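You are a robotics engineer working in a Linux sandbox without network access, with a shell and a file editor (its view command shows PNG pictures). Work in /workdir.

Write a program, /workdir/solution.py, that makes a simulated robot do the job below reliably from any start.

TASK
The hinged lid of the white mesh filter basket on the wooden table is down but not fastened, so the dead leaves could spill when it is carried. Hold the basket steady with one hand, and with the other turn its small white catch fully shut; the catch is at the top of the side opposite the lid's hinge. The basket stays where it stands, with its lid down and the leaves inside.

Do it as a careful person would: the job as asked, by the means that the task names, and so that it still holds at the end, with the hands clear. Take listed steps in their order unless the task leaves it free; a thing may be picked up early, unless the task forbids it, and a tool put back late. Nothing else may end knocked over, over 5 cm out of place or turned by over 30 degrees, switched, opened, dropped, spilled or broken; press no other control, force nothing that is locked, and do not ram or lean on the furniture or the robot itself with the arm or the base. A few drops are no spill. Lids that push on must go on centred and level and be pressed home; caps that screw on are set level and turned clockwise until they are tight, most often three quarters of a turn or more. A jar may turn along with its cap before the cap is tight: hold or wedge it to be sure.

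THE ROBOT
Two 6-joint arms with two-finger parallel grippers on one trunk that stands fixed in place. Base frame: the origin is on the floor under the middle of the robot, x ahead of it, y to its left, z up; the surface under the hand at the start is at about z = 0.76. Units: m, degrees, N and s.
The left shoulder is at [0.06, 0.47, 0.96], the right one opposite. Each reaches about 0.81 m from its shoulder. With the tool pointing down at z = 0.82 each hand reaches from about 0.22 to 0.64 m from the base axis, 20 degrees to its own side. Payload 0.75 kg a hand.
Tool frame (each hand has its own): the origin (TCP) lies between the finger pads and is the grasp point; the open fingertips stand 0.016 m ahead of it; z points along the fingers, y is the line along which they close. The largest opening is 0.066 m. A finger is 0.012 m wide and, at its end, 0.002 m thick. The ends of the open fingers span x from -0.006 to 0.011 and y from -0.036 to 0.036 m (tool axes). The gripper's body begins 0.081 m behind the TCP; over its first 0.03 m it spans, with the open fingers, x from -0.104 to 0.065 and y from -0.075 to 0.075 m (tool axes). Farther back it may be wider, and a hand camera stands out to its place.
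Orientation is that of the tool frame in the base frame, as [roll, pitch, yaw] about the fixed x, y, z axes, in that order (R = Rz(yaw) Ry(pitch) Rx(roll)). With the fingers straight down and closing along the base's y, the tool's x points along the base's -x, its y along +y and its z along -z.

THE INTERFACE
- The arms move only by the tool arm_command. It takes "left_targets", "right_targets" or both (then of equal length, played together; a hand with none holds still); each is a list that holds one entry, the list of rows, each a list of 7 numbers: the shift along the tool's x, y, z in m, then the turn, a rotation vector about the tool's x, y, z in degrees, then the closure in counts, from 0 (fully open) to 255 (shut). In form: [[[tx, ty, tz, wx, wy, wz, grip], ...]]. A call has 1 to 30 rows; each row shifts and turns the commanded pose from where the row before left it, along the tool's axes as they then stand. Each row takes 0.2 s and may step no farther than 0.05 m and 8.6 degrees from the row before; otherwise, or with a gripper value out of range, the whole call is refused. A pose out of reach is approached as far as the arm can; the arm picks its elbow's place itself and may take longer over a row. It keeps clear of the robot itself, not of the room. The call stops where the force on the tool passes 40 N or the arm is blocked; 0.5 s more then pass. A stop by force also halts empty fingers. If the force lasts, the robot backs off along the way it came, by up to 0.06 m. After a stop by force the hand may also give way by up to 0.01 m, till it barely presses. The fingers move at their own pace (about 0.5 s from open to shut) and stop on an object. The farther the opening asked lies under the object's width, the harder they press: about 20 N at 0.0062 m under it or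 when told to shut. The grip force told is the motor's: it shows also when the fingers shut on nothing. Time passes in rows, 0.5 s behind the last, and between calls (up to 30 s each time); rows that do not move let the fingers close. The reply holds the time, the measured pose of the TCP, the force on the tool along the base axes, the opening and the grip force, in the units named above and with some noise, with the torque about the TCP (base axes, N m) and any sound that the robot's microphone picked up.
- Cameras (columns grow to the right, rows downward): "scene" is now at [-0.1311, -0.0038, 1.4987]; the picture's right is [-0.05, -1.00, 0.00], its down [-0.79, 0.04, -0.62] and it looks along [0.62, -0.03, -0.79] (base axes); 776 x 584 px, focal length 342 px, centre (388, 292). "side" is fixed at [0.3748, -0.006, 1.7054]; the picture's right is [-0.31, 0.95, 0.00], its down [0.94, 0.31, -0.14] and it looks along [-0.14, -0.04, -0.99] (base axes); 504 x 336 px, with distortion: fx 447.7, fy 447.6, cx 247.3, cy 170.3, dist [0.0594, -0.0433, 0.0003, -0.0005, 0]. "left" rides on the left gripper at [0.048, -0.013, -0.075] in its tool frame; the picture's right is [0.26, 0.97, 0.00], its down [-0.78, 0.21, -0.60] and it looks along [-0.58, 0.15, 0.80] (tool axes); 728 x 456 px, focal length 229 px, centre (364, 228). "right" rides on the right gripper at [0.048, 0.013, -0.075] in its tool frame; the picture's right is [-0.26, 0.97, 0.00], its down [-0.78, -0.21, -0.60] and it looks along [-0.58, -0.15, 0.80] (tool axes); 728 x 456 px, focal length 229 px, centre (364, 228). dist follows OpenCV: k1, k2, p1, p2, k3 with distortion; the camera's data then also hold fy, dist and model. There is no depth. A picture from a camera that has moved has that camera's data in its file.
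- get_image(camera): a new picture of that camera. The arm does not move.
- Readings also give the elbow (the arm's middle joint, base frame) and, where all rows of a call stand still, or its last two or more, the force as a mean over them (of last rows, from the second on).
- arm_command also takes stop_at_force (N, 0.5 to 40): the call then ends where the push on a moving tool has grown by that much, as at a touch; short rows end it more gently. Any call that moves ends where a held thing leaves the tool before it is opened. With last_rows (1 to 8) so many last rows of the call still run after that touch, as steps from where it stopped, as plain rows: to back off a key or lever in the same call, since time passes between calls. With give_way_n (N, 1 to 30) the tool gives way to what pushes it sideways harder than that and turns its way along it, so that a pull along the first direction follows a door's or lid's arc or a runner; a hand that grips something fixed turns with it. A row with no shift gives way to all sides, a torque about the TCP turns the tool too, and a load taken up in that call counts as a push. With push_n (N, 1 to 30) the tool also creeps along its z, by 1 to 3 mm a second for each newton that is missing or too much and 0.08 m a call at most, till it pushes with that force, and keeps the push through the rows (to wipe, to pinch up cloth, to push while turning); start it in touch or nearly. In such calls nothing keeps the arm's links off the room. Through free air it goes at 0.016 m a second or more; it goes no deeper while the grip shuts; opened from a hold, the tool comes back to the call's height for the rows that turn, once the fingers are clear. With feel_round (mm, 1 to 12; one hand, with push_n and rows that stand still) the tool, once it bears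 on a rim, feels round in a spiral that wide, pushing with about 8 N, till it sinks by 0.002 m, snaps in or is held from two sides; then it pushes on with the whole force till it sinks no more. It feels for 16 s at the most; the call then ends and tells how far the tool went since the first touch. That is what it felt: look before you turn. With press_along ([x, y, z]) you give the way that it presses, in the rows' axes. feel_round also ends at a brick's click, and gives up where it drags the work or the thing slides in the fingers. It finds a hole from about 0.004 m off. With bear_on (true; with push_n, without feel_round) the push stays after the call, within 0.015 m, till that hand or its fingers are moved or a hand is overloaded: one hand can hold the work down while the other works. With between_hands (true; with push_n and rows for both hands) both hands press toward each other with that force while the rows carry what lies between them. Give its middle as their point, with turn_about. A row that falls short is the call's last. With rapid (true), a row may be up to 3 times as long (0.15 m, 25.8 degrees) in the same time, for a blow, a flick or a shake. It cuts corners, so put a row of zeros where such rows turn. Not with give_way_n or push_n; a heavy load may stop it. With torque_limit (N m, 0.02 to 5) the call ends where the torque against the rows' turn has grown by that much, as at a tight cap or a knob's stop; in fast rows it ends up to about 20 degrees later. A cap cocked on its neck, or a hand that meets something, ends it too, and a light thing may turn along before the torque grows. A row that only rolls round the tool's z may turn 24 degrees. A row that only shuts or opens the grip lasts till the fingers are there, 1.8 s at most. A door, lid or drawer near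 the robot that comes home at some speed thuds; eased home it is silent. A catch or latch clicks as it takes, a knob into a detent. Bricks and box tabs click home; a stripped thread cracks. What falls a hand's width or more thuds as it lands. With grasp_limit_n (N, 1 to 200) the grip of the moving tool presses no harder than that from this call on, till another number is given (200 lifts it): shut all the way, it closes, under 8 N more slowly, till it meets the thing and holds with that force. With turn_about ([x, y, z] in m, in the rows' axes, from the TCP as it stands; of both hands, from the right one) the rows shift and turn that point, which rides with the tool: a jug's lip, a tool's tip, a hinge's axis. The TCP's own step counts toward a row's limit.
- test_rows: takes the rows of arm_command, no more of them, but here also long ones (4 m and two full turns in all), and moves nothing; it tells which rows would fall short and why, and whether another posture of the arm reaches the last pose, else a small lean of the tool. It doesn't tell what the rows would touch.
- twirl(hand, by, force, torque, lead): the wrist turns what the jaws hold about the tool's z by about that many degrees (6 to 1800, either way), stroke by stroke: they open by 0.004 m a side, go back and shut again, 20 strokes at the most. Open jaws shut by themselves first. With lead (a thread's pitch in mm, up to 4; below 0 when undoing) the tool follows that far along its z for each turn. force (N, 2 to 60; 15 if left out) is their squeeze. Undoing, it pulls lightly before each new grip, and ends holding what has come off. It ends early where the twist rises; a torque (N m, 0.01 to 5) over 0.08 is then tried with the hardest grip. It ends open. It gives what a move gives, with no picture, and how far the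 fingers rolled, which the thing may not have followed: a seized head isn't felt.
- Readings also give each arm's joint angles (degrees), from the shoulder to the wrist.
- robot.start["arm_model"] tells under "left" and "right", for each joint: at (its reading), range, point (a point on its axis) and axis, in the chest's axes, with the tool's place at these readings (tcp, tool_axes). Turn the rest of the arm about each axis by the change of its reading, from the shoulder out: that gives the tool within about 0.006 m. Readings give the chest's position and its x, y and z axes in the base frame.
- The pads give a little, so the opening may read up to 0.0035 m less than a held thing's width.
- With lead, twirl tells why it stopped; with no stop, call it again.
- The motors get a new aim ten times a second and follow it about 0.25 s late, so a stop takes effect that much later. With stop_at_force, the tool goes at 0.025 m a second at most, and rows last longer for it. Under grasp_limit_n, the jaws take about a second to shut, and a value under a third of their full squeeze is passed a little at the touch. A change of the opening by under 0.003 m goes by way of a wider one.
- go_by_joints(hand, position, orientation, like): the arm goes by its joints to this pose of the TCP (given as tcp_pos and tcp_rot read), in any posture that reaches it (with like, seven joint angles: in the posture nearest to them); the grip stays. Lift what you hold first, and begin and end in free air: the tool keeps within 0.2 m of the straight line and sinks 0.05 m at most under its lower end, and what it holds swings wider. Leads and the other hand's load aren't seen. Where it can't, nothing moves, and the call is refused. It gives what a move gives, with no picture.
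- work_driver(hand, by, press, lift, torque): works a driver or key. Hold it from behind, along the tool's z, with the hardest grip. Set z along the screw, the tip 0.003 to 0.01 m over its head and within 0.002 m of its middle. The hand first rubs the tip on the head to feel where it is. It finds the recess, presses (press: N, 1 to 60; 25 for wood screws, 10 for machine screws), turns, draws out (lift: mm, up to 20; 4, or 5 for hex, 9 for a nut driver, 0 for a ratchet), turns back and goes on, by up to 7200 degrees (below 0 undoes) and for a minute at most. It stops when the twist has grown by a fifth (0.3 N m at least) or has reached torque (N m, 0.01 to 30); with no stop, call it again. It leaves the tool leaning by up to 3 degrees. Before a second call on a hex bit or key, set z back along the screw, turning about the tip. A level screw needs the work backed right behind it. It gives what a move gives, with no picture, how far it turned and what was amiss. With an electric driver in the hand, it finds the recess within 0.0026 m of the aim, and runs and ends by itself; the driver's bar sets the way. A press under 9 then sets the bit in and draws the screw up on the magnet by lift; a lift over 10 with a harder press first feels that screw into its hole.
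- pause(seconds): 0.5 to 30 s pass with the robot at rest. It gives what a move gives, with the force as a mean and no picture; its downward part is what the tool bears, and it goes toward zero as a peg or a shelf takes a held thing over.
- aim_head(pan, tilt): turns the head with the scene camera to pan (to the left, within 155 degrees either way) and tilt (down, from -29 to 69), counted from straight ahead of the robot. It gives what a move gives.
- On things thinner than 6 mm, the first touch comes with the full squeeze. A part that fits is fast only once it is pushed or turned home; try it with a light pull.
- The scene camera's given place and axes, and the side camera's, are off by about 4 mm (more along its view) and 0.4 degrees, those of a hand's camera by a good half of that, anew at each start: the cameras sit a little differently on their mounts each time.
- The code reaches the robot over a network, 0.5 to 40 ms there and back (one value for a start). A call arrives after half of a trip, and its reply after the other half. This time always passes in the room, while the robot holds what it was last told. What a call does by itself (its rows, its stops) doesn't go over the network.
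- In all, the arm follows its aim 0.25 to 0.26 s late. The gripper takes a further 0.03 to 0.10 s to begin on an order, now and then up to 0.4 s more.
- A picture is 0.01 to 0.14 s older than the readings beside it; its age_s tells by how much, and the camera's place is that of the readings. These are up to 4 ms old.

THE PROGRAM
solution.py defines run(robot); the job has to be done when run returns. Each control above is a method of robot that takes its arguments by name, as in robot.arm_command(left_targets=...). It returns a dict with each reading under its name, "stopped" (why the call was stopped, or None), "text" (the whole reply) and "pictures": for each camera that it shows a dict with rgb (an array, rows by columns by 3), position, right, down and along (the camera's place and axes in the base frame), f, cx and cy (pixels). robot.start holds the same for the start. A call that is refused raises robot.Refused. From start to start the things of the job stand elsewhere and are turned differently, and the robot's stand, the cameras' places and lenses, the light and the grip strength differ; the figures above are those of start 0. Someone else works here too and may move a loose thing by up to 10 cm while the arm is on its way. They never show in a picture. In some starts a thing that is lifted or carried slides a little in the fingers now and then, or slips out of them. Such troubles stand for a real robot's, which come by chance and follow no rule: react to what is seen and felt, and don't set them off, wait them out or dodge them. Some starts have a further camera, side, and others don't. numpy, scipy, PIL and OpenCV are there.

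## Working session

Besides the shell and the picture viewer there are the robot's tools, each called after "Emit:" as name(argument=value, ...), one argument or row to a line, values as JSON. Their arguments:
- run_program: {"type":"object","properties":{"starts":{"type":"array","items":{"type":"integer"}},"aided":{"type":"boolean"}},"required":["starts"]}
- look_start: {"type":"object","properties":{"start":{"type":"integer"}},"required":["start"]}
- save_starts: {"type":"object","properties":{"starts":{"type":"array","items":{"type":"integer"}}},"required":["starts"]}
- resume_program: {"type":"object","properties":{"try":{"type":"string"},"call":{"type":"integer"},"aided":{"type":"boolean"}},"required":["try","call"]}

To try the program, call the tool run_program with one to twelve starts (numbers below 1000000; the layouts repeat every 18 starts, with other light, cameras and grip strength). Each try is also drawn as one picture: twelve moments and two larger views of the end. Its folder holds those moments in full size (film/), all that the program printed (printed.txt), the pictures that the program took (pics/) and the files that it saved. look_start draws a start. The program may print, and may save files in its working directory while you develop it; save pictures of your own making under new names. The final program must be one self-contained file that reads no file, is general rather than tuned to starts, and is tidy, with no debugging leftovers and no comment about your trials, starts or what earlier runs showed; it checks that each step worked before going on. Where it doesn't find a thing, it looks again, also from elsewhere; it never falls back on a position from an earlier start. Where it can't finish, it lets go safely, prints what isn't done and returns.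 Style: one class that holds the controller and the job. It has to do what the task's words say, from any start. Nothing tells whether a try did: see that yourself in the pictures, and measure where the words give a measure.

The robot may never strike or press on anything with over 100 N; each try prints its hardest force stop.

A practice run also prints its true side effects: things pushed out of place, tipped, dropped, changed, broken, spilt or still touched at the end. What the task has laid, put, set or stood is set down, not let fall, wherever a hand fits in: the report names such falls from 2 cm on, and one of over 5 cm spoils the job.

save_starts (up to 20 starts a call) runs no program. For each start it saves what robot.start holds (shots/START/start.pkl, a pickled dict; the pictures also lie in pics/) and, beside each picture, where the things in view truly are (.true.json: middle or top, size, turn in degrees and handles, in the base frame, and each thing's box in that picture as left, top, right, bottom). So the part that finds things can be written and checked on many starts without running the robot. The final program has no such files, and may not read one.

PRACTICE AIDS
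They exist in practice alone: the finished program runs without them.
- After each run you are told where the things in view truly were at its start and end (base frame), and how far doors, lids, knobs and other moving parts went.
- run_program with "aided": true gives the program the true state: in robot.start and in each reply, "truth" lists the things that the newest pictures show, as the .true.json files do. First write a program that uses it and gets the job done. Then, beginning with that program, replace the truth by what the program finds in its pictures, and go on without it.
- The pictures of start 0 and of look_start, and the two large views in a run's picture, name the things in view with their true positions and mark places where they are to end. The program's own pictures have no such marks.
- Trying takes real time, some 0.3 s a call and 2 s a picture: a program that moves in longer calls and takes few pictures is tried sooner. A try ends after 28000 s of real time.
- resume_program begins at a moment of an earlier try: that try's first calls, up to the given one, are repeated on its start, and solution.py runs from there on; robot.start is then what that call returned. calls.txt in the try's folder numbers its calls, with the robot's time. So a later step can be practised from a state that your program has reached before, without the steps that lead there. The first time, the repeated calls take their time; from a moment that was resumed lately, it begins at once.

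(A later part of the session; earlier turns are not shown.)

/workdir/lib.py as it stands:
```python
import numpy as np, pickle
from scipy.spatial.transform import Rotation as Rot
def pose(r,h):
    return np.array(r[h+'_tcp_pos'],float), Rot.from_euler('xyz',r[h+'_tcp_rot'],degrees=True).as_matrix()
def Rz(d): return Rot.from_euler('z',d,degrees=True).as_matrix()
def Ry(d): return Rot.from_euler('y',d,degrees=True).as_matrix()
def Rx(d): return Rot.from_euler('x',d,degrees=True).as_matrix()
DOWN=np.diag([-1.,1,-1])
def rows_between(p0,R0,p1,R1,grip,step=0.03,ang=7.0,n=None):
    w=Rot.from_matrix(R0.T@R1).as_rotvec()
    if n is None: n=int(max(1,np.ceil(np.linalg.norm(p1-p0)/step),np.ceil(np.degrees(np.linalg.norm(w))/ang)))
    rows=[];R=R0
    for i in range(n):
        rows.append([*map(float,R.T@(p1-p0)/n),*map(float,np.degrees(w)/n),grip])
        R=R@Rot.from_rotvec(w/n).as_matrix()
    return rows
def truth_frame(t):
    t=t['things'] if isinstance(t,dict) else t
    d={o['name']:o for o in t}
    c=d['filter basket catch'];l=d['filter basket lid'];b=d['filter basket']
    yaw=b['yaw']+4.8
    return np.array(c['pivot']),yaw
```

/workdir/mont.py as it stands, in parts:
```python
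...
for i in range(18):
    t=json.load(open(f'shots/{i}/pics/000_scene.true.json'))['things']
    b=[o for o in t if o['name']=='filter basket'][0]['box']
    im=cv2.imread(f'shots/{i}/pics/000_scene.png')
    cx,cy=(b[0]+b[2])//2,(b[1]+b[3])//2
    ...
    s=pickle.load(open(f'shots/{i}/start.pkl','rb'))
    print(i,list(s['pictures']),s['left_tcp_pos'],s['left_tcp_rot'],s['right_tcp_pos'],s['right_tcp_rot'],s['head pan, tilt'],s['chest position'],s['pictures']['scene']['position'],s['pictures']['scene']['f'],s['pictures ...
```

View /workdir/v/a.png

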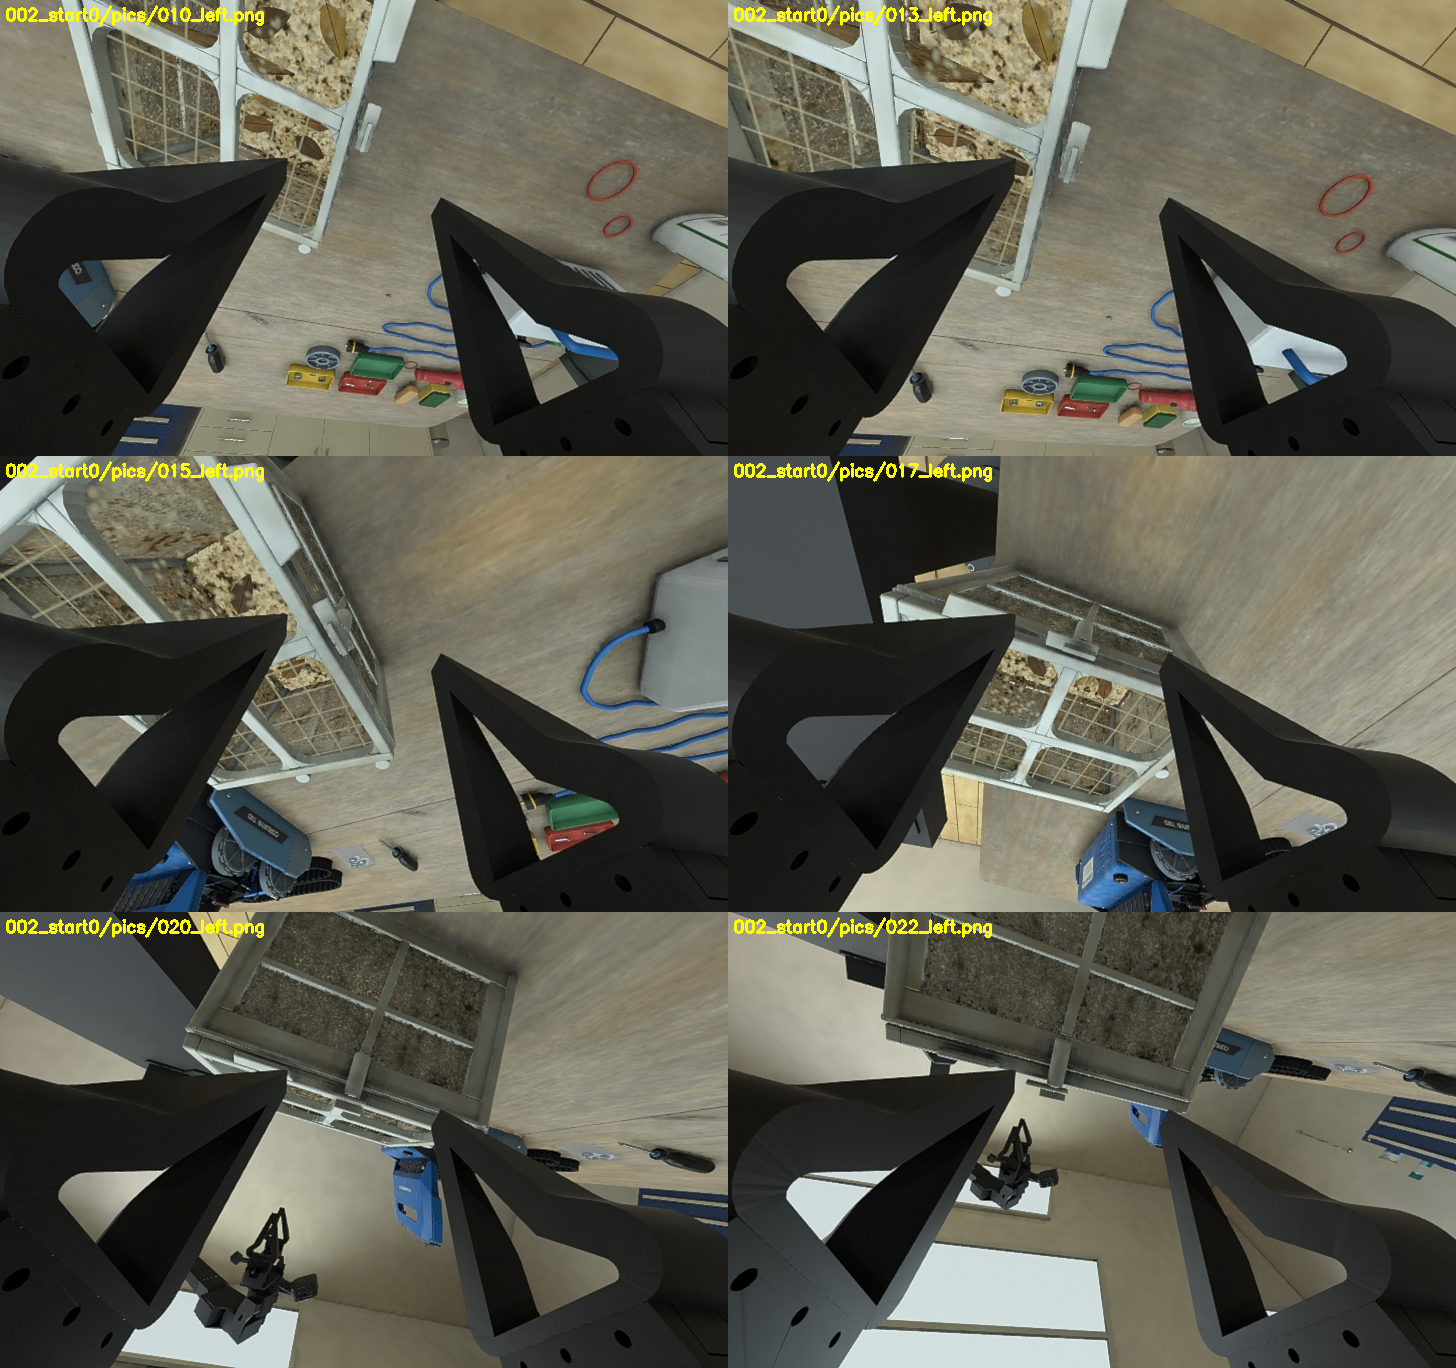

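View /workdir/v/b.png

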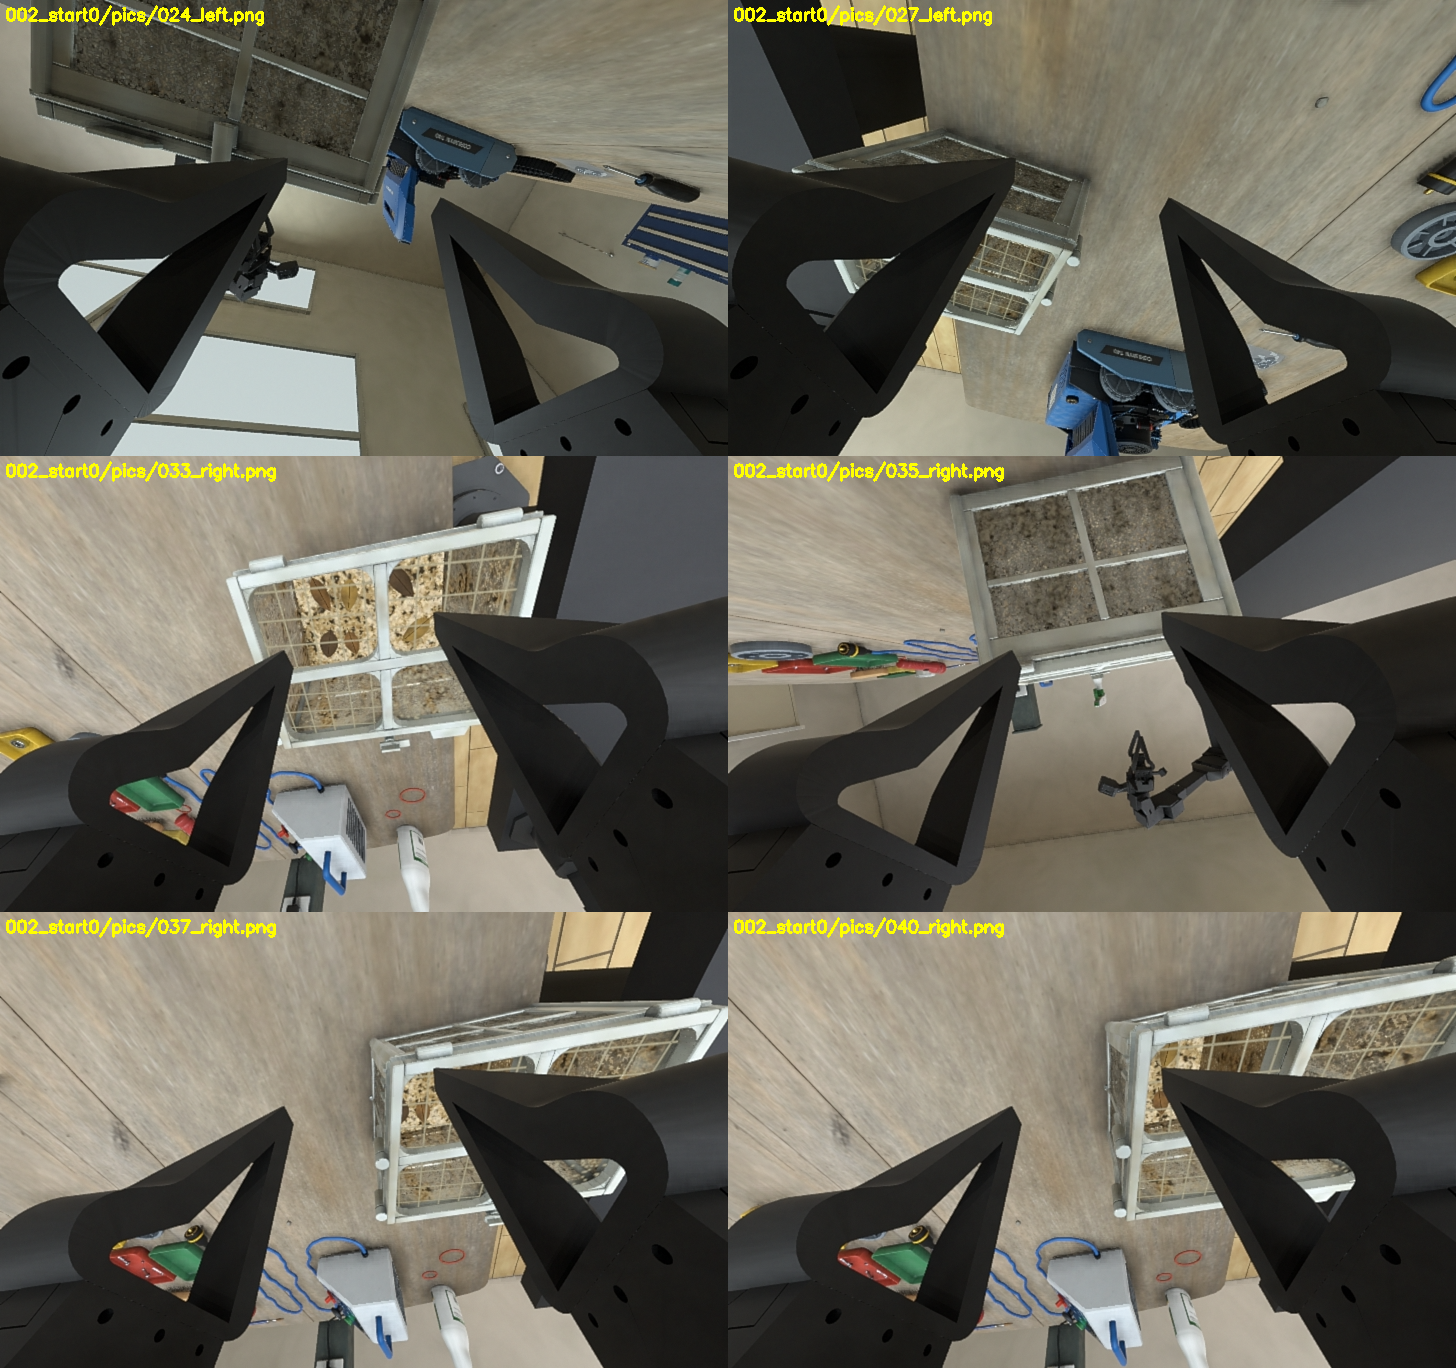

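```bash
cd /workdir; cat > crop.py <<'E'
import cv2,numpy as np
def crop(f,x,y,w=50,s=5):
    im=cv2.imread(f) if isinstance(f,str) else f
    im=cv2.copyMakeBorder(im,w,w,w,w,cv2.BORDER_CONSTANT)
    x=int(x);y=int(y)
    return cv2.resize(im[y:y+2*w,x:x+2*w],None,fx=s,fy=s,interpolation=cv2.INTER_CUBIC)
def grid(t,cols):
    t=list(t)
    while len(t)%cols:t.append(np.zeros_like(t[0]))
    return np.vstack([np.hstack(t[i:i+cols]) for i in range(0,len(t),cols)])
E
python3 -c "
from crop import *
P='runs/002_start0/pics/'
t=[crop(P+'013_left.png',345,150),crop(P+'015_left.png',335,170),crop(P+'017_left.png',345,185),crop(P+'020_left.png',355,170),crop(P+'022_left.png',328,165),crop('shots/0/pics/000_right.png',620,125),crop(P+'040_right.png',392,270),crop(P+'033_right.png',395,285),crop(P+'035_right.png',310,215)]
cv2.imwrite('v/a.png',grid(t,3))"
```

```text
(no output)
```

View /workdir/v/a.png

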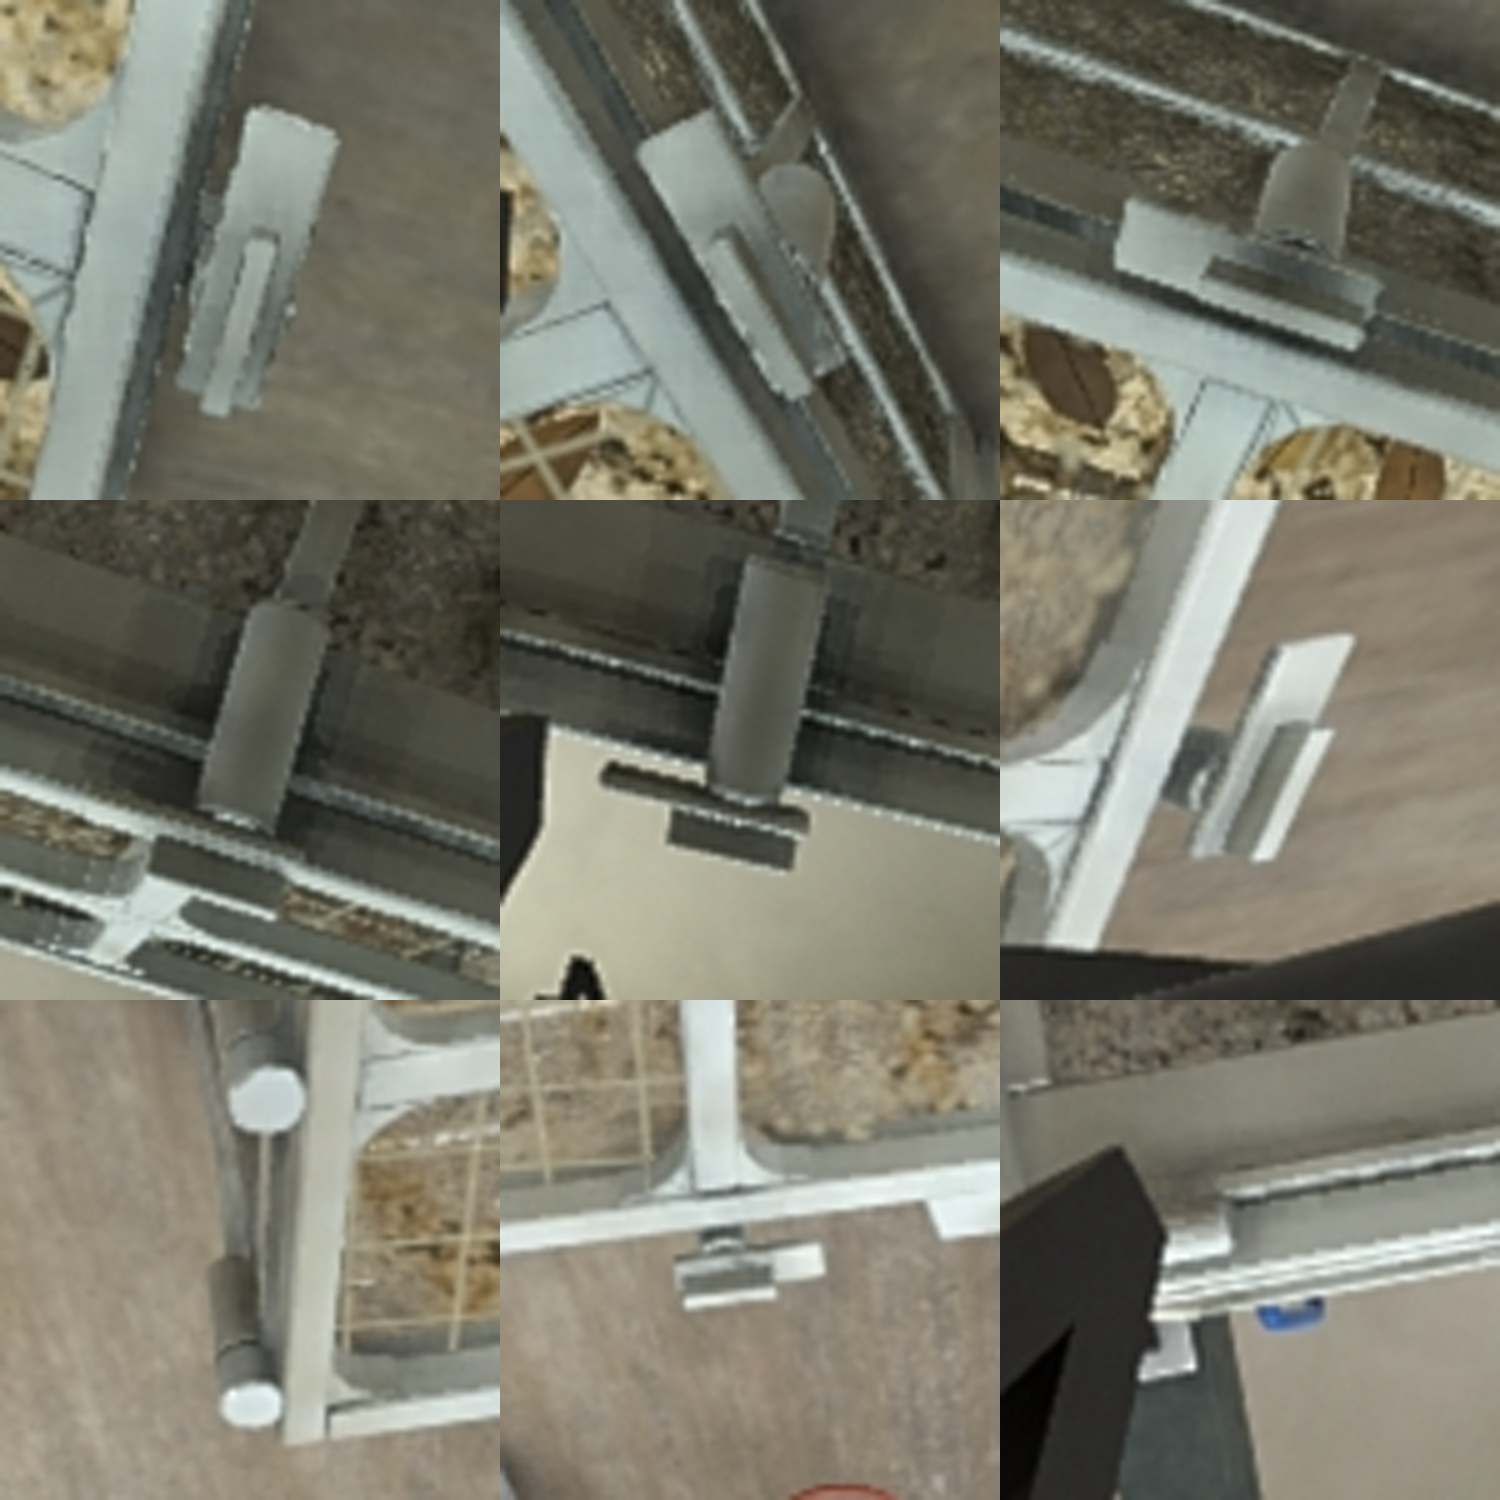

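```bash
cd /workdir; cat > geo.py <<'E'
import numpy as np,cv2,json,pickle
from lib import *
def load(f):
    c=json.load(open(f.replace('.png','.json')));c['rgb']=cv2.imread(f)[:,:,::-1].copy()
    for k in('position','right','down','along'):c[k]=np.array(c[k])
    return c
def proj(c,P):
    d=P-c['position'];z=d@c['along']
    return np.stack([c['cx']+c['f']*(d@c['right'])/z,c['cy']+c['f']*(d@c['down'])/z],-1)
def tframe(i):
    t=json.load(open(f'shots/{i}/pics/000_scene.true.json'))['things']
    d={o['name']:o for o in t}
    pc=np.array(d['filter basket catch']['pivot']);pl=np.array(d['filter basket lid']['pivot'])
    a=np.degrees(np.arctan2(*(pc-pl)[1::-1]))
    ax=d['filter basket lid']['axis'];y2=np.degrees(np.arctan2(ax[1],ax[0]))+90
    return pc,a,y2,d
if __name__=='__main__':
    L=[]
    for i in range(18):
        pc,a,y2,d=tframe(i)
        R=Rz(y2)
        f=lambda p:R.T@(np.array(p)-pc)*1000
        L.append([(a-y2+180)%360-180,(y2-d['filter basket']['yaw']+180)%360-180,*f(d['filter basket lid']['pivot']),*f(d['filter basket lid']['centre']),*f(d['filter basket lid']['handles'][0]),*f(d['filter basket']['centre']),*f(d['filter basket catch']['centre'])])
    np.set_printoptions(precision=1,suppress=True,linewidth=200)
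    print(np.mean(L,0),np.std(L,0),sep='\n')
    off=np.mean(L,0)[0]
    def rect(c,pc,yaw,z=0.915,s=3000):
        u,v=np.meshgrid(np.arange(-0.2,0.03,1/s),np.arange(0.13,-0.13,-1/s))
        P=np.stack([u,v,0*u],-1)@Rz(yaw).T+[pc[0],pc[1],z]
        q=proj(c,P).astype(np.float32)
        return cv2.remap(c['rgb'][:,:,::-1],q[...,0]-0.5,q[...,1]-0.5,cv2.INTER_CUBIC)
    pc,a,y2,d=tframe(0)
    P='runs/002_start0/pics/'
    ims=[rect(load(P+n+'.png'),pc,a-off) for n in('003_scene','010_left','033_right','008_left')]
    cv2.imwrite('v/a.png',np.vstack([np.hstack(ims[:2]),np.hstack(ims[2:])]))
E
python3 geo.py
```

```text
[  27.2    4.7 -168.7  -86.6   -9.   -86.     3.3   -8.    -3.2   57.8   -4.   -85.     1.3  -79.     0.     3.3    3. ]
[0.2 0.3 0.4 0.5 0.  0.4 0.4 0.  0.5 0.4 0.  0.2 0.3 0.  0.3 0.4 0. ]
```

View /workdir/v/a.png

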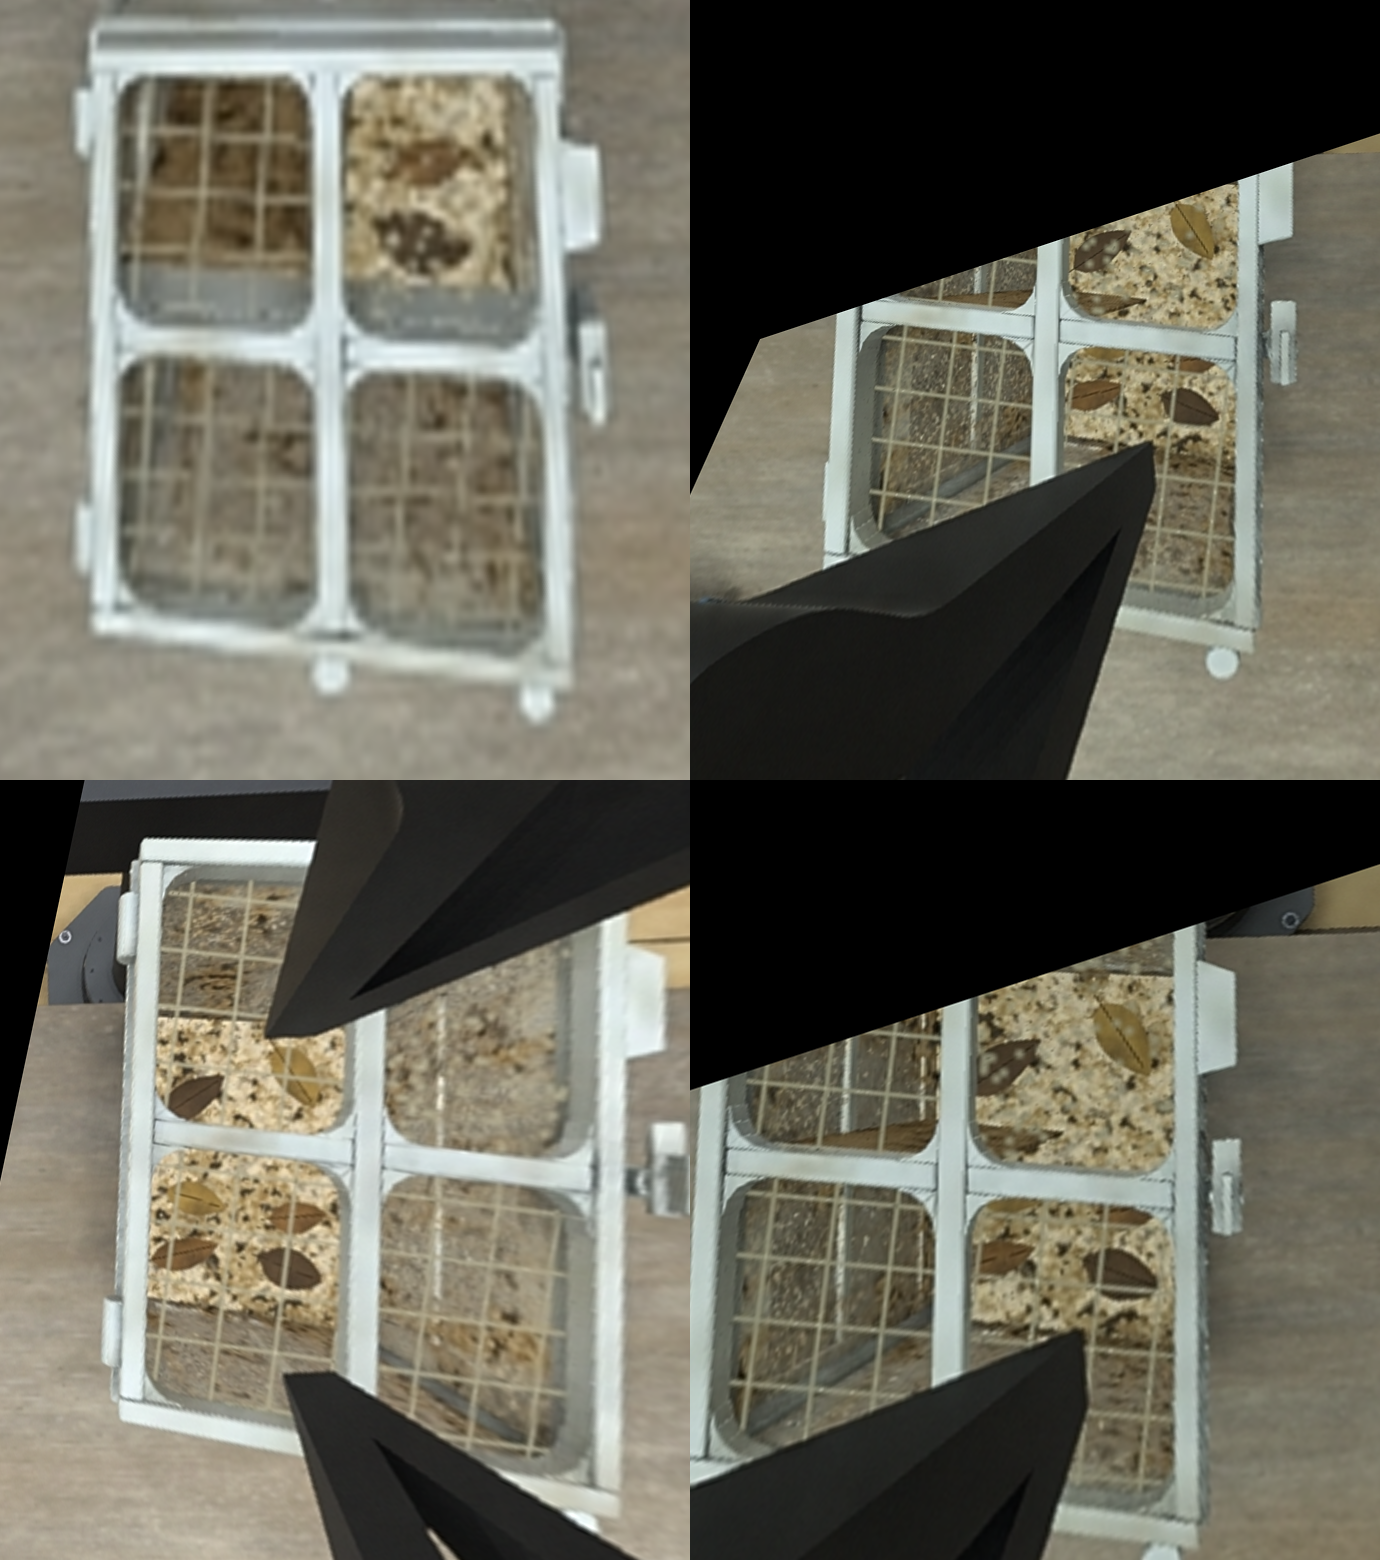

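```bash
cd /workdir; cat > avg.py <<'E'
from geo import *
S=4000
def rect(c,pc,yaw,z=0.915,s=S):
    u,v=np.meshgrid(np.arange(-0.2,0.03,1/s),np.arange(0.13,-0.13,-1/s))
    P=np.stack([u,v,0*u],-1)@Rz(yaw).T+[pc[0],pc[1],z]
    q=proj(c,P).astype(np.float32)
    return cv2.remap(c['rgb'][:,:,::-1],q[...,0]-0.5,q[...,1]-0.5,cv2.INTER_CUBIC)
ims=[]
for i in range(18):
    pc,a,y2,d=tframe(i)
    ims.append(rect(load(f'shots/{i}/pics/000_scene.png'),pc,a-27.2).astype(np.float32))
ims=np.array(ims)
ref=np.median(ims,0)
for it in range(3):
    out=[]
    for im in ims:
        g=lambda x:cv2.GaussianBlur(np.clip(x[...,0],90,255),(0,0),4)
        W=np.eye(2,3,dtype=np.float32)
        try: _,W=cv2.findTransformECC(g(ref),g(im),W,cv2.MOTION_TRANSLATION)
        except Exception as e: pass
        if it==2: print(W[:,2]/4)
        out.append(cv2.warpAffine(im,W,im.shape[1::-1],flags=cv2.INTER_LINEAR|cv2.WARP_INVERSE_MAP,borderMode=cv2.BORDER_REPLICATE))
    ref=np.median(out,0)
im=ref.astype(np.uint8).copy()
for u in range(-200,31,10):
    x=int((u+200)*4);cv2.line(im,(x,0),(x,8),(0,0,255));
    if u%20==0:cv2.putText(im,str(u),(x-10,22),0,0.4,(0,255,255))
    for v in range(-130,131,10): cv2.circle(im,(x,int((130-v)*4)),1,(0,0,255),-1)
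for v in range(-120,131,20):cv2.putText(im,str(v),(2,int((130-v)*4)+4),0,0.4,(0,255,255))
cv2.imwrite('v/a.png',im)
E
python3 avg.py
```

```text
[-2.4961784 -4.0238876]
[ 1.9192122 10.491956 ]
[-10.7956705  -3.520857 ]
[ 6.881521  -1.2195163]
[8.496414 4.315102]
[3.8502948 7.0936046]
[ 1.4617444 -7.8516045]
[7.1711364 1.1521438]
[-1.9230977   0.96965396]
[-7.5361943 -7.914866 ]
[-5.9879594  2.894412 ]
[11.066231   2.3863952]
[  0.44248524 -13.147249  ]
[-8.815338   2.7116716]
[-1.9667401  6.899459 ]
[-0.8089283  6.740431 ]
[-1.5936816 -6.2093196]
[ 4.086152  -2.4774992]
```

View /workdir/v/a.png

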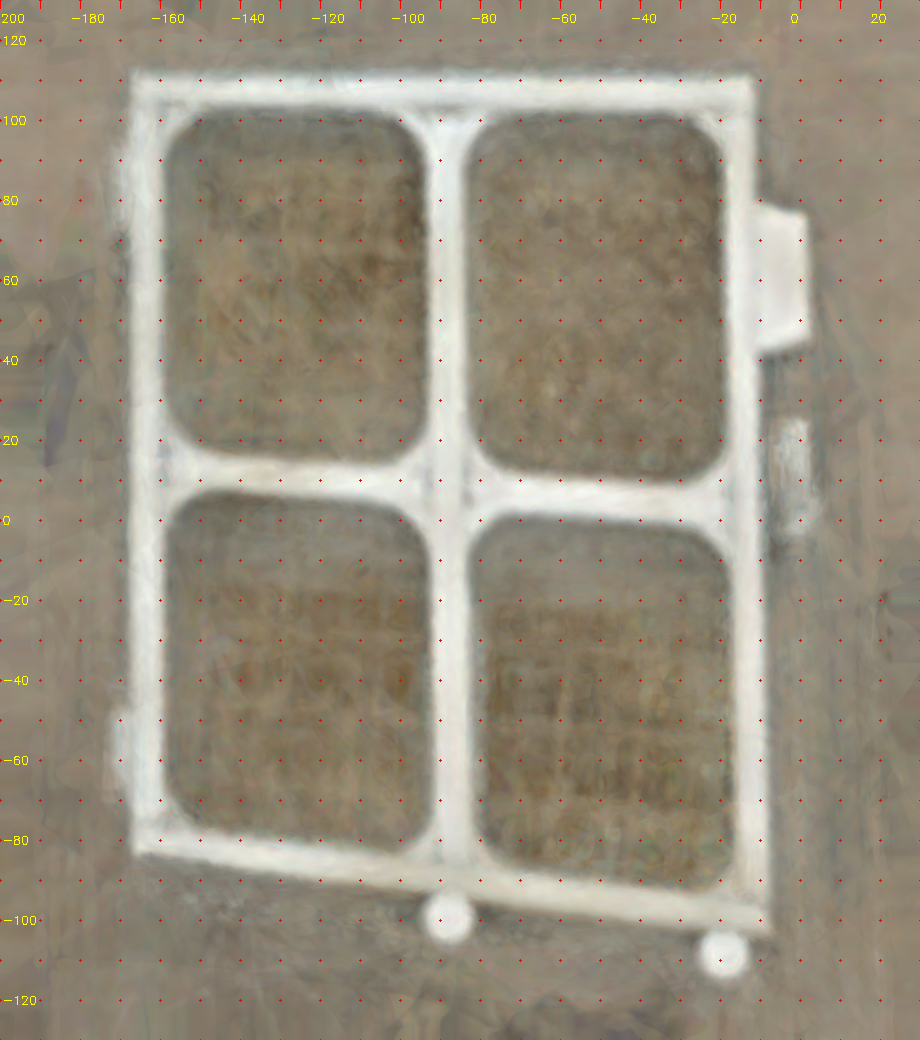

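```bash
cd /workdir; cat > fit0.py <<'E'
from geo import *
from scipy.optimize import least_squares
from scipy.ndimage import map_coordinates
# lines: each bar has two edges, given by end points (mm)
# shape params: for each of 12 lines, offsets at both ends
L0=dict(
 Ho=((-166,-86),(-166,109),(-1,0)), Hi=((-158,-86),(-158,109),(1,0)),
 Co=((-6.5,-106),(-10.5,108),(1,0)), Ci=((-14.5,-106),(-18.5,108),(-1,0)),
 To=((-166,109),(-10.5,108),(0,1)), Ti=((-166,100),(-10.5,99),(0,-1)),
 Bo=((-166,-86),(-6.5,-106),(0,-1)), Bi=((-166,-77.5),(-6.5,-97.5),(0,1)),
 Ml=((-90.5,-90),(-92,104),(-1,0)), Mr=((-81.5,-90),(-83,104),(1,0)),
 Nt=((-162,15),(-12,5),(0,1)), Nb=((-162,6),(-12,-4),(0,-1)),
 tab=((3,42),(2.5,73),(1,0)), tab1=((-8,39),(3,42),(0,-1)), tab2=((-8,76),(2.5,73),(0,1)))
SP=dict(Ho=[(.03,.14),(.28,.76),(.92,.98)],Hi=[(.14,.38),(.62,.86)],Co=[(.02,.42),(.87,.98),(.63,.66)],Ci=[(.13,.4),(.6,.86)],To=[(.03,.97)],Ti=[(.17,.36),(.64,.83)],
 Bo=[(.03,.42),(.58,.86)],Bi=[(.17,.36),(.64,.83)],Ml=[(.11,.4),(.6,.89)],Mr=[(.11,.4),(.6,.89)],Nt=[(.14,.36),(.64,.86)],Nb=[(.14,.36),(.64,.86)],tab=[(.1,.9)],tab1=[(.25,.8)],tab2=[(.25,.8)])
names=list(L0)
def samples(x):
    P=[];N=[];I=[]
    for k,nm in enumerate(names):
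        a,b,n=map(lambda v:np.array(v,float),L0[nm]);l=np.linalg.norm(b-a)
        a=a+n*x[2*k];b=b+n*x[2*k+1]
        t=(b-a)/np.linalg.norm(b-a);m=np.array([t[1],-t[0]]);m*=np.sign(m@n)
        for s0,s1 in SP[nm]:
            s=np.linspace(s0,s1,max(2,int((s1-s0)*l/2.5)))
            P.append(a+s[:,None]*(b-a));N.append(np.tile(m,(len(s),1)));I+= [k]*len(s)
    k=2*len(names)
    P=np.c_[np.vstack(P),np.zeros(len(I))];N=np.c_[np.vstack(N),np.zeros(len(I))]
    for j,c in enumerate(((-86.5,-102.5),(-17.5,-111.5))):
        a=np.radians(np.arange(150,391,30)-7);m=np.c_[np.cos(a),np.sin(a),0*a]
        P=np.vstack([P,np.r_[np.array(c)+x[k+2*j:k+2*j+2],2+x[k+5]]+m*(5.5+x[k+4])]);N=np.vstack([N,m]);I+=[len(names)+j]*len(a)
    return P/1000,N,np.array(I)
NX=2*len(names)+6
def campose(c,R,t):  # model -> camera
    A=np.array([c['right'],c['down'],c['along']]);return A@R,A@(t-c['position'])
def pr(c,T,P):
    Q=P@T[0].T+T[1];return Q[:,:2]/Q[:,2:]*c['f']+[c['cx']-.5,c['cy']-.5]
def upd(T,d,piv=np.array([-.085,0,0])):
    R=T[0]@Rot.from_rotvec(d[:3]).as_matrix();return R,T[1]+T[0]@(piv+d[3:])-R@piv
def prep(c):
    g=c['rgb'].min(2).astype(np.float32);c['g']=cv2.GaussianBlur(g,(0,0),0.7)
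    dark=(cv2.GaussianBlur(c['rgb'].max(2),(0,0),1.5)<55).astype(np.uint8)
    dark=cv2.dilate(cv2.morphologyEx(dark,cv2.MORPH_OPEN,np.ones((9,9))),np.ones((9,9)))
    c['bad']=dark
def find(c,T,P,N,rng):
    q=pr(c,T,P);tq=pr(c,T,P+1e-3*np.cross([0,0,1],N))-q;nq=pr(c,T,P+1e-3*N)-q
    n=np.c_[tq[:,1],-tq[:,0]];n/=np.linalg.norm(n,axis=1)[:,None];n*=np.sign((n*nq).sum(1))[:,None]
    s=np.arange(-rng-2,rng+2.01,.5);X=q[:,None]+s[None,:,None]*n[:,None]
    v=map_coordinates(c['g'],[X[...,1],X[...,0]],order=1,mode='nearest')
    g=v[:,:-4]-v[:,4:];ins=v[:,:-4]
    sc=g*(ins/ins.max(1,keepdims=True).clip(1))**3
    k=sc[:,1:-1].argmax(1)+1;r=np.arange(len(k))
    k=k+np.stack([g[r,k-1],g[r,k],g[r,k+1]]).argmax(0)-1;k=k.clip(1,g.shape[1]-2)
    a,b,d=g[r,k-1],g[r,k],g[r,k+1];off=s[k+2]+.5*np.clip(.5*(a-d)/np.minimum(a-2*b+d,-1e-3),-1,1)
    e=q+off[:,None]*n;H,W=c['g'].shape
    ok=(e[:,0]>3)&(e[:,0]<W-4)&(e[:,1]>3)&(e[:,1]<H-4)&(b>10)&(np.abs(off)<rng)
    ok&=c['bad'][e[:,1].astype(int).clip(0,H-1),e[:,0].astype(int).clip(0,W-1)]==0
    return e,n,ok
def coarse(c,T,P,N,span=0.03):
    s=500;u,v=np.meshgrid(np.arange(-.2-span,.03+span,1/s),np.arange(-.13-span,.13+span,1/s))
    best=None
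    G=np.c_[u.ravel(),v.ravel(),0*u.ravel()]
    for a in np.arange(-8,8.1,2):
      for dz in(-.012,0,.012):
        T2=upd(T,np.array([0,0,np.radians(a),0,0,dz]));q=pr(c,T2,G).astype(np.float32).reshape(*u.shape,2)
        im=cv2.remap(c['g'],q[...,0],q[...,1],cv2.INTER_LINEAR);ok=cv2.remap(1-c['bad'],q[...,0],q[...,1],cv2.INTER_NEAREST).astype(np.float32)
        im=cv2.GaussianBlur(im,(0,0),.8);ok=cv2.erode(ok,np.ones((3,3)))
        im=np.clip(im-cv2.blur(im*ok,(13,13))/(cv2.blur(ok,(13,13))+1e-3),-40,40)*ok
        K=np.zeros((int(.26*s),int(.23*s)),np.float32)
        for sg,w in((-.004,1),(.004,-1)):
            Q=((P+sg*N)[:,:2]+[.2,.13])*s;np.add.at(K,(Q[:,1].round().astype(int),Q[:,0].round().astype(int)),w)
        m=cv2.matchTemplate(im,K,cv2.TM_CCORR);_,mx,_,loc=cv2.minMaxLoc(m)
        if best is None or mx>best[0]:best=(mx,upd(T2,np.array([0,0,0,loc[0]/s-span,loc[1]/s-span,0])))
    return best[1]
def fit(c,T,P,N,sched=(9,7,5,4,3,2,2)):
    for rng in sched:
        e,n,ok=find(c,T,P,N,rng)
        if ok.sum()<20:return T,e,n,ok&False
        r=least_squares(lambda d:np.r_[((pr(c,upd(T,d),P[ok])-e[ok])*n[ok]).sum(1),d[:3]*5,d[3:]*20],np.zeros(6),loss='cauchy',f_scale=max(.4,rng/4),x_scale=[.01]*3+[.001]*3)
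        T=upd(T,r.x)
    res=((pr(c,T,P)-e)*n).sum(1)
    return T,e,n,ok&(abs(res)<1.5)
def draw(c,T,P,ok):
    im=c['rgb'][:,:,::-1].copy()
    for q,o in zip(pr(c,T,P),ok):
        if abs(q).max()<2000:cv2.circle(im,(int(q[0]*16),int(q[1]*16)),16,(0,200,0) if o else(0,0,255),-1,cv2.LINE_AA,4)
    return im
if __name__=='__main__':
    x=np.zeros(NX);P,N,I=samples(x);data=[]
    import glob
    files=[(0,f) for f in sorted(glob.glob('runs/002_start0/pics/0*[t].png')) if f[-14:].strip('/')[:3] in('006','008','010','013','015','017','033','037','040') or '033' in f or '037' in f or '040' in f or any(k in f for k in('006_','008_','010_','013_','015_','017_'))]
    files+=[(i,f'shots/{i}/pics/000_{h}.png') for i in range(18) for h in('left','right')]
    ims=[]
    for i,f in files:
        pc,a,_,_=tframe(i);c=load(f);prep(c)
        T0=campose(c,Rz(a-27.2),np.r_[pc[:2],.915]);T=coarse(c,T0,P,N)
        T,e,n,ok=fit(c,T,P,N)
        print(f,ok.sum(),np.degrees(Rot.from_matrix(T0[0].T@T[0]).as_rotvec()).round(1),((T0[0].T@(T[1]-T0[1]))*1000).round(1))
        data.append([f,c,T,ok.sum()]);ims.append(draw(c,T,P,ok))
    pickle.dump([(d[0],d[2],d[3]) for d in data],open('fit0.pkl','wb'))
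    from crop import grid
    cv2.imwrite('v/a.png',cv2.resize(grid(ims[:24],4),None,fx=.6,fy=.6,interpolation=cv2.INTER_AREA))
E
time python3 fit0.py
```

```text
runs/002_start0/pics/006_left.png 220 [-4.9 -1.4 -0.3] [-26.9 -10.4  31.9]
runs/002_start0/pics/008_left.png 271 [-3.3  2.  -0.9] [-21.9  -7.    8.3]
runs/002_start0/pics/010_left.png 218 [-1.1 -0.6 -1.8] [ -1.7   9.3 -15.5]
runs/002_start0/pics/013_left.png 154 [-2.9  1.  -2.2] [-11.3   3.   -0.6]
runs/002_start0/pics/015_left.png 192 [-0.9  1.2 -3.4] [-13.4 -10.4  -1.6]
runs/002_start0/pics/017_left.png 272 [-4.2  1.1 -2.1] [-10.7   3.2   2. ]
runs/002_start0/pics/033_right.png 278 [-0.7 -2.3 -2.5] [ 8.3 -3.9  7.1]
runs/002_start0/pics/037_right.png 252 [-0.8 -4.7 -2.5] [13.  -7.7  4.5]
runs/002_start0/pics/040_right.png 228 [-1.3 -3.  -2.4] [ 14.4 -11.2   8.4]
shots/0/pics/000_left.png 131 [-3.3  0.  -2. ] [-12.8   0.9   7.3]
shots/0/pics/000_right.png 234 [-2.3 -4.  -2.4] [ 7.1 -3.2 10.8]
shots/1/pics/000_left.png 388 [ 0.9 -3.6 -1.8] [ 13.8 -15.6  13.2]
shots/1/pics/000_right.png 144 [1.9 0.9 2. ] [-14.3  -0.5   5.2]
shots/2/pics/000_left.png 170 [ 4.  -1.2 -1.8] [-0.9  9.7 -3.5]
shots/2/pics/000_right.png 171 [ 5.8 -0.7  1.3] [-1.6 28.9 10.3]
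shots/3/pics/000_left.png 99 [ 1.4  0.4 -0.3] [-1.8 11.6 11.2]
shots/3/pics/000_right.png 264 [-0.3 -3.1  3.8] [30.3  2.7 12.8]
shots/4/pics/000_left.png 152 [1.2 0.2 2.6] [-2.7 -8.1  2. ]
shots/4/pics/000_right.png 345 [-1.1  3.7  2.1] [ -2.3 -10.8   3.7]
shots/5/pics/000_left.png 303 [-1.8  2.  -0.7] [-5.7 -8.1 -5.5]
shots/5/pics/000_right.png 221 [-1.3 -0.7  2.5] [ 0.4 -5.4  2.7]
shots/6/pics/000_left.png 263 [ 1.3 -1.4  2.5] [ 6.9 -5.3  0.2]
shots/6/pics/000_right.png 381 [ 0.7  3.5 -4.7] [-16.9  13.7   4.7]
shots/7/pics/000_left.png 154 [-2.8 -2.3 -1.7] [  3.  -12.   -0.7]
shots/7/pics/000_right.png 150 [ 2.8  0.6 -1.5] [-2.4  6.5  8.7]
shots/8/pics/000_left.png 265 [ 0.8  0.1 -1.9] [  5.9 -11.3  -2.2]
shots/8/pics/000_right.png 165 [ 2.8  3.5 -0.7] [-4.3  3.6 -3. ]
shots/9/pics/000_left.png 287 [-1.6 -3.4 -3.2] [  5.7 -15.9  10.8]
shots/9/pics/000_right.png 223 [0.2 1.6 0.4] [ -1.8   0.9 -16.4]
shots/10/pics/000_left.png 310 [-2.9 -0.8 -0. ] [-9.4 -5.8  2.6]
shots/10/pics/000_right.png 251 [2.2 1.9 0.1] [-10.6   4.1   6. ]
shots/11/pics/000_left.png 245 [-0.2 -3.9 -0.2] [  9.4 -13.    2.4]
shots/11/pics/000_right.png 285 [0.5 2.9 0.8] [-6.8  0.4  3.8]
shots/12/pics/000_left.png 207 [-2.9 -4.2  2.4] [ -1.5 -10.8  -0.1]
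shots/12/pics/000_right.png 202 [-1.8 -0.6  0.6] [ -1.5 -14.5   5.5]
shots/13/pics/000_left.png 108 [-0.7 -2.5  0.6] [ 4.3 -1.8 -0.8]
shots/13/pics/000_right.png 317 [-1.9  0.7 -1.9] [-9.3 -7.3  0.3]
shots/14/pics/000_left.png 313 [-1.6  0.5  2. ] [-11.2  -2.7  -2.2]
shots/14/pics/000_right.png 139 [-2.2 -1.8 -1.7] [4.  0.9 2.5]
shots/15/pics/000_left.png 269 [-2.   0.7 -2.8] [ -5.  -23.8  -1.2]
shots/15/pics/000_right.png 246 [-2.6 -0.2 -3.1] [  4.5 -22.6  -2.1]
shots/16/pics/000_left.png 209 [-1.6 -0.4  2.5] [-7.   4.1 -0.4]
shots/16/pics/000_right.png 30 [ 2.1  2.1 -5. ] [-21.3  -1.    7.3]
shots/17/pics/000_left.png 236 [1.4 0.6 0.6] [1.6 7.6 4.2]
shots/17/pics/000_right.png 231 [-1.  -2.1  6. ] [ 7.  -2.8  1.1]
real	0m18.406s
user	0m17.445s
sys	0m0.798s
```

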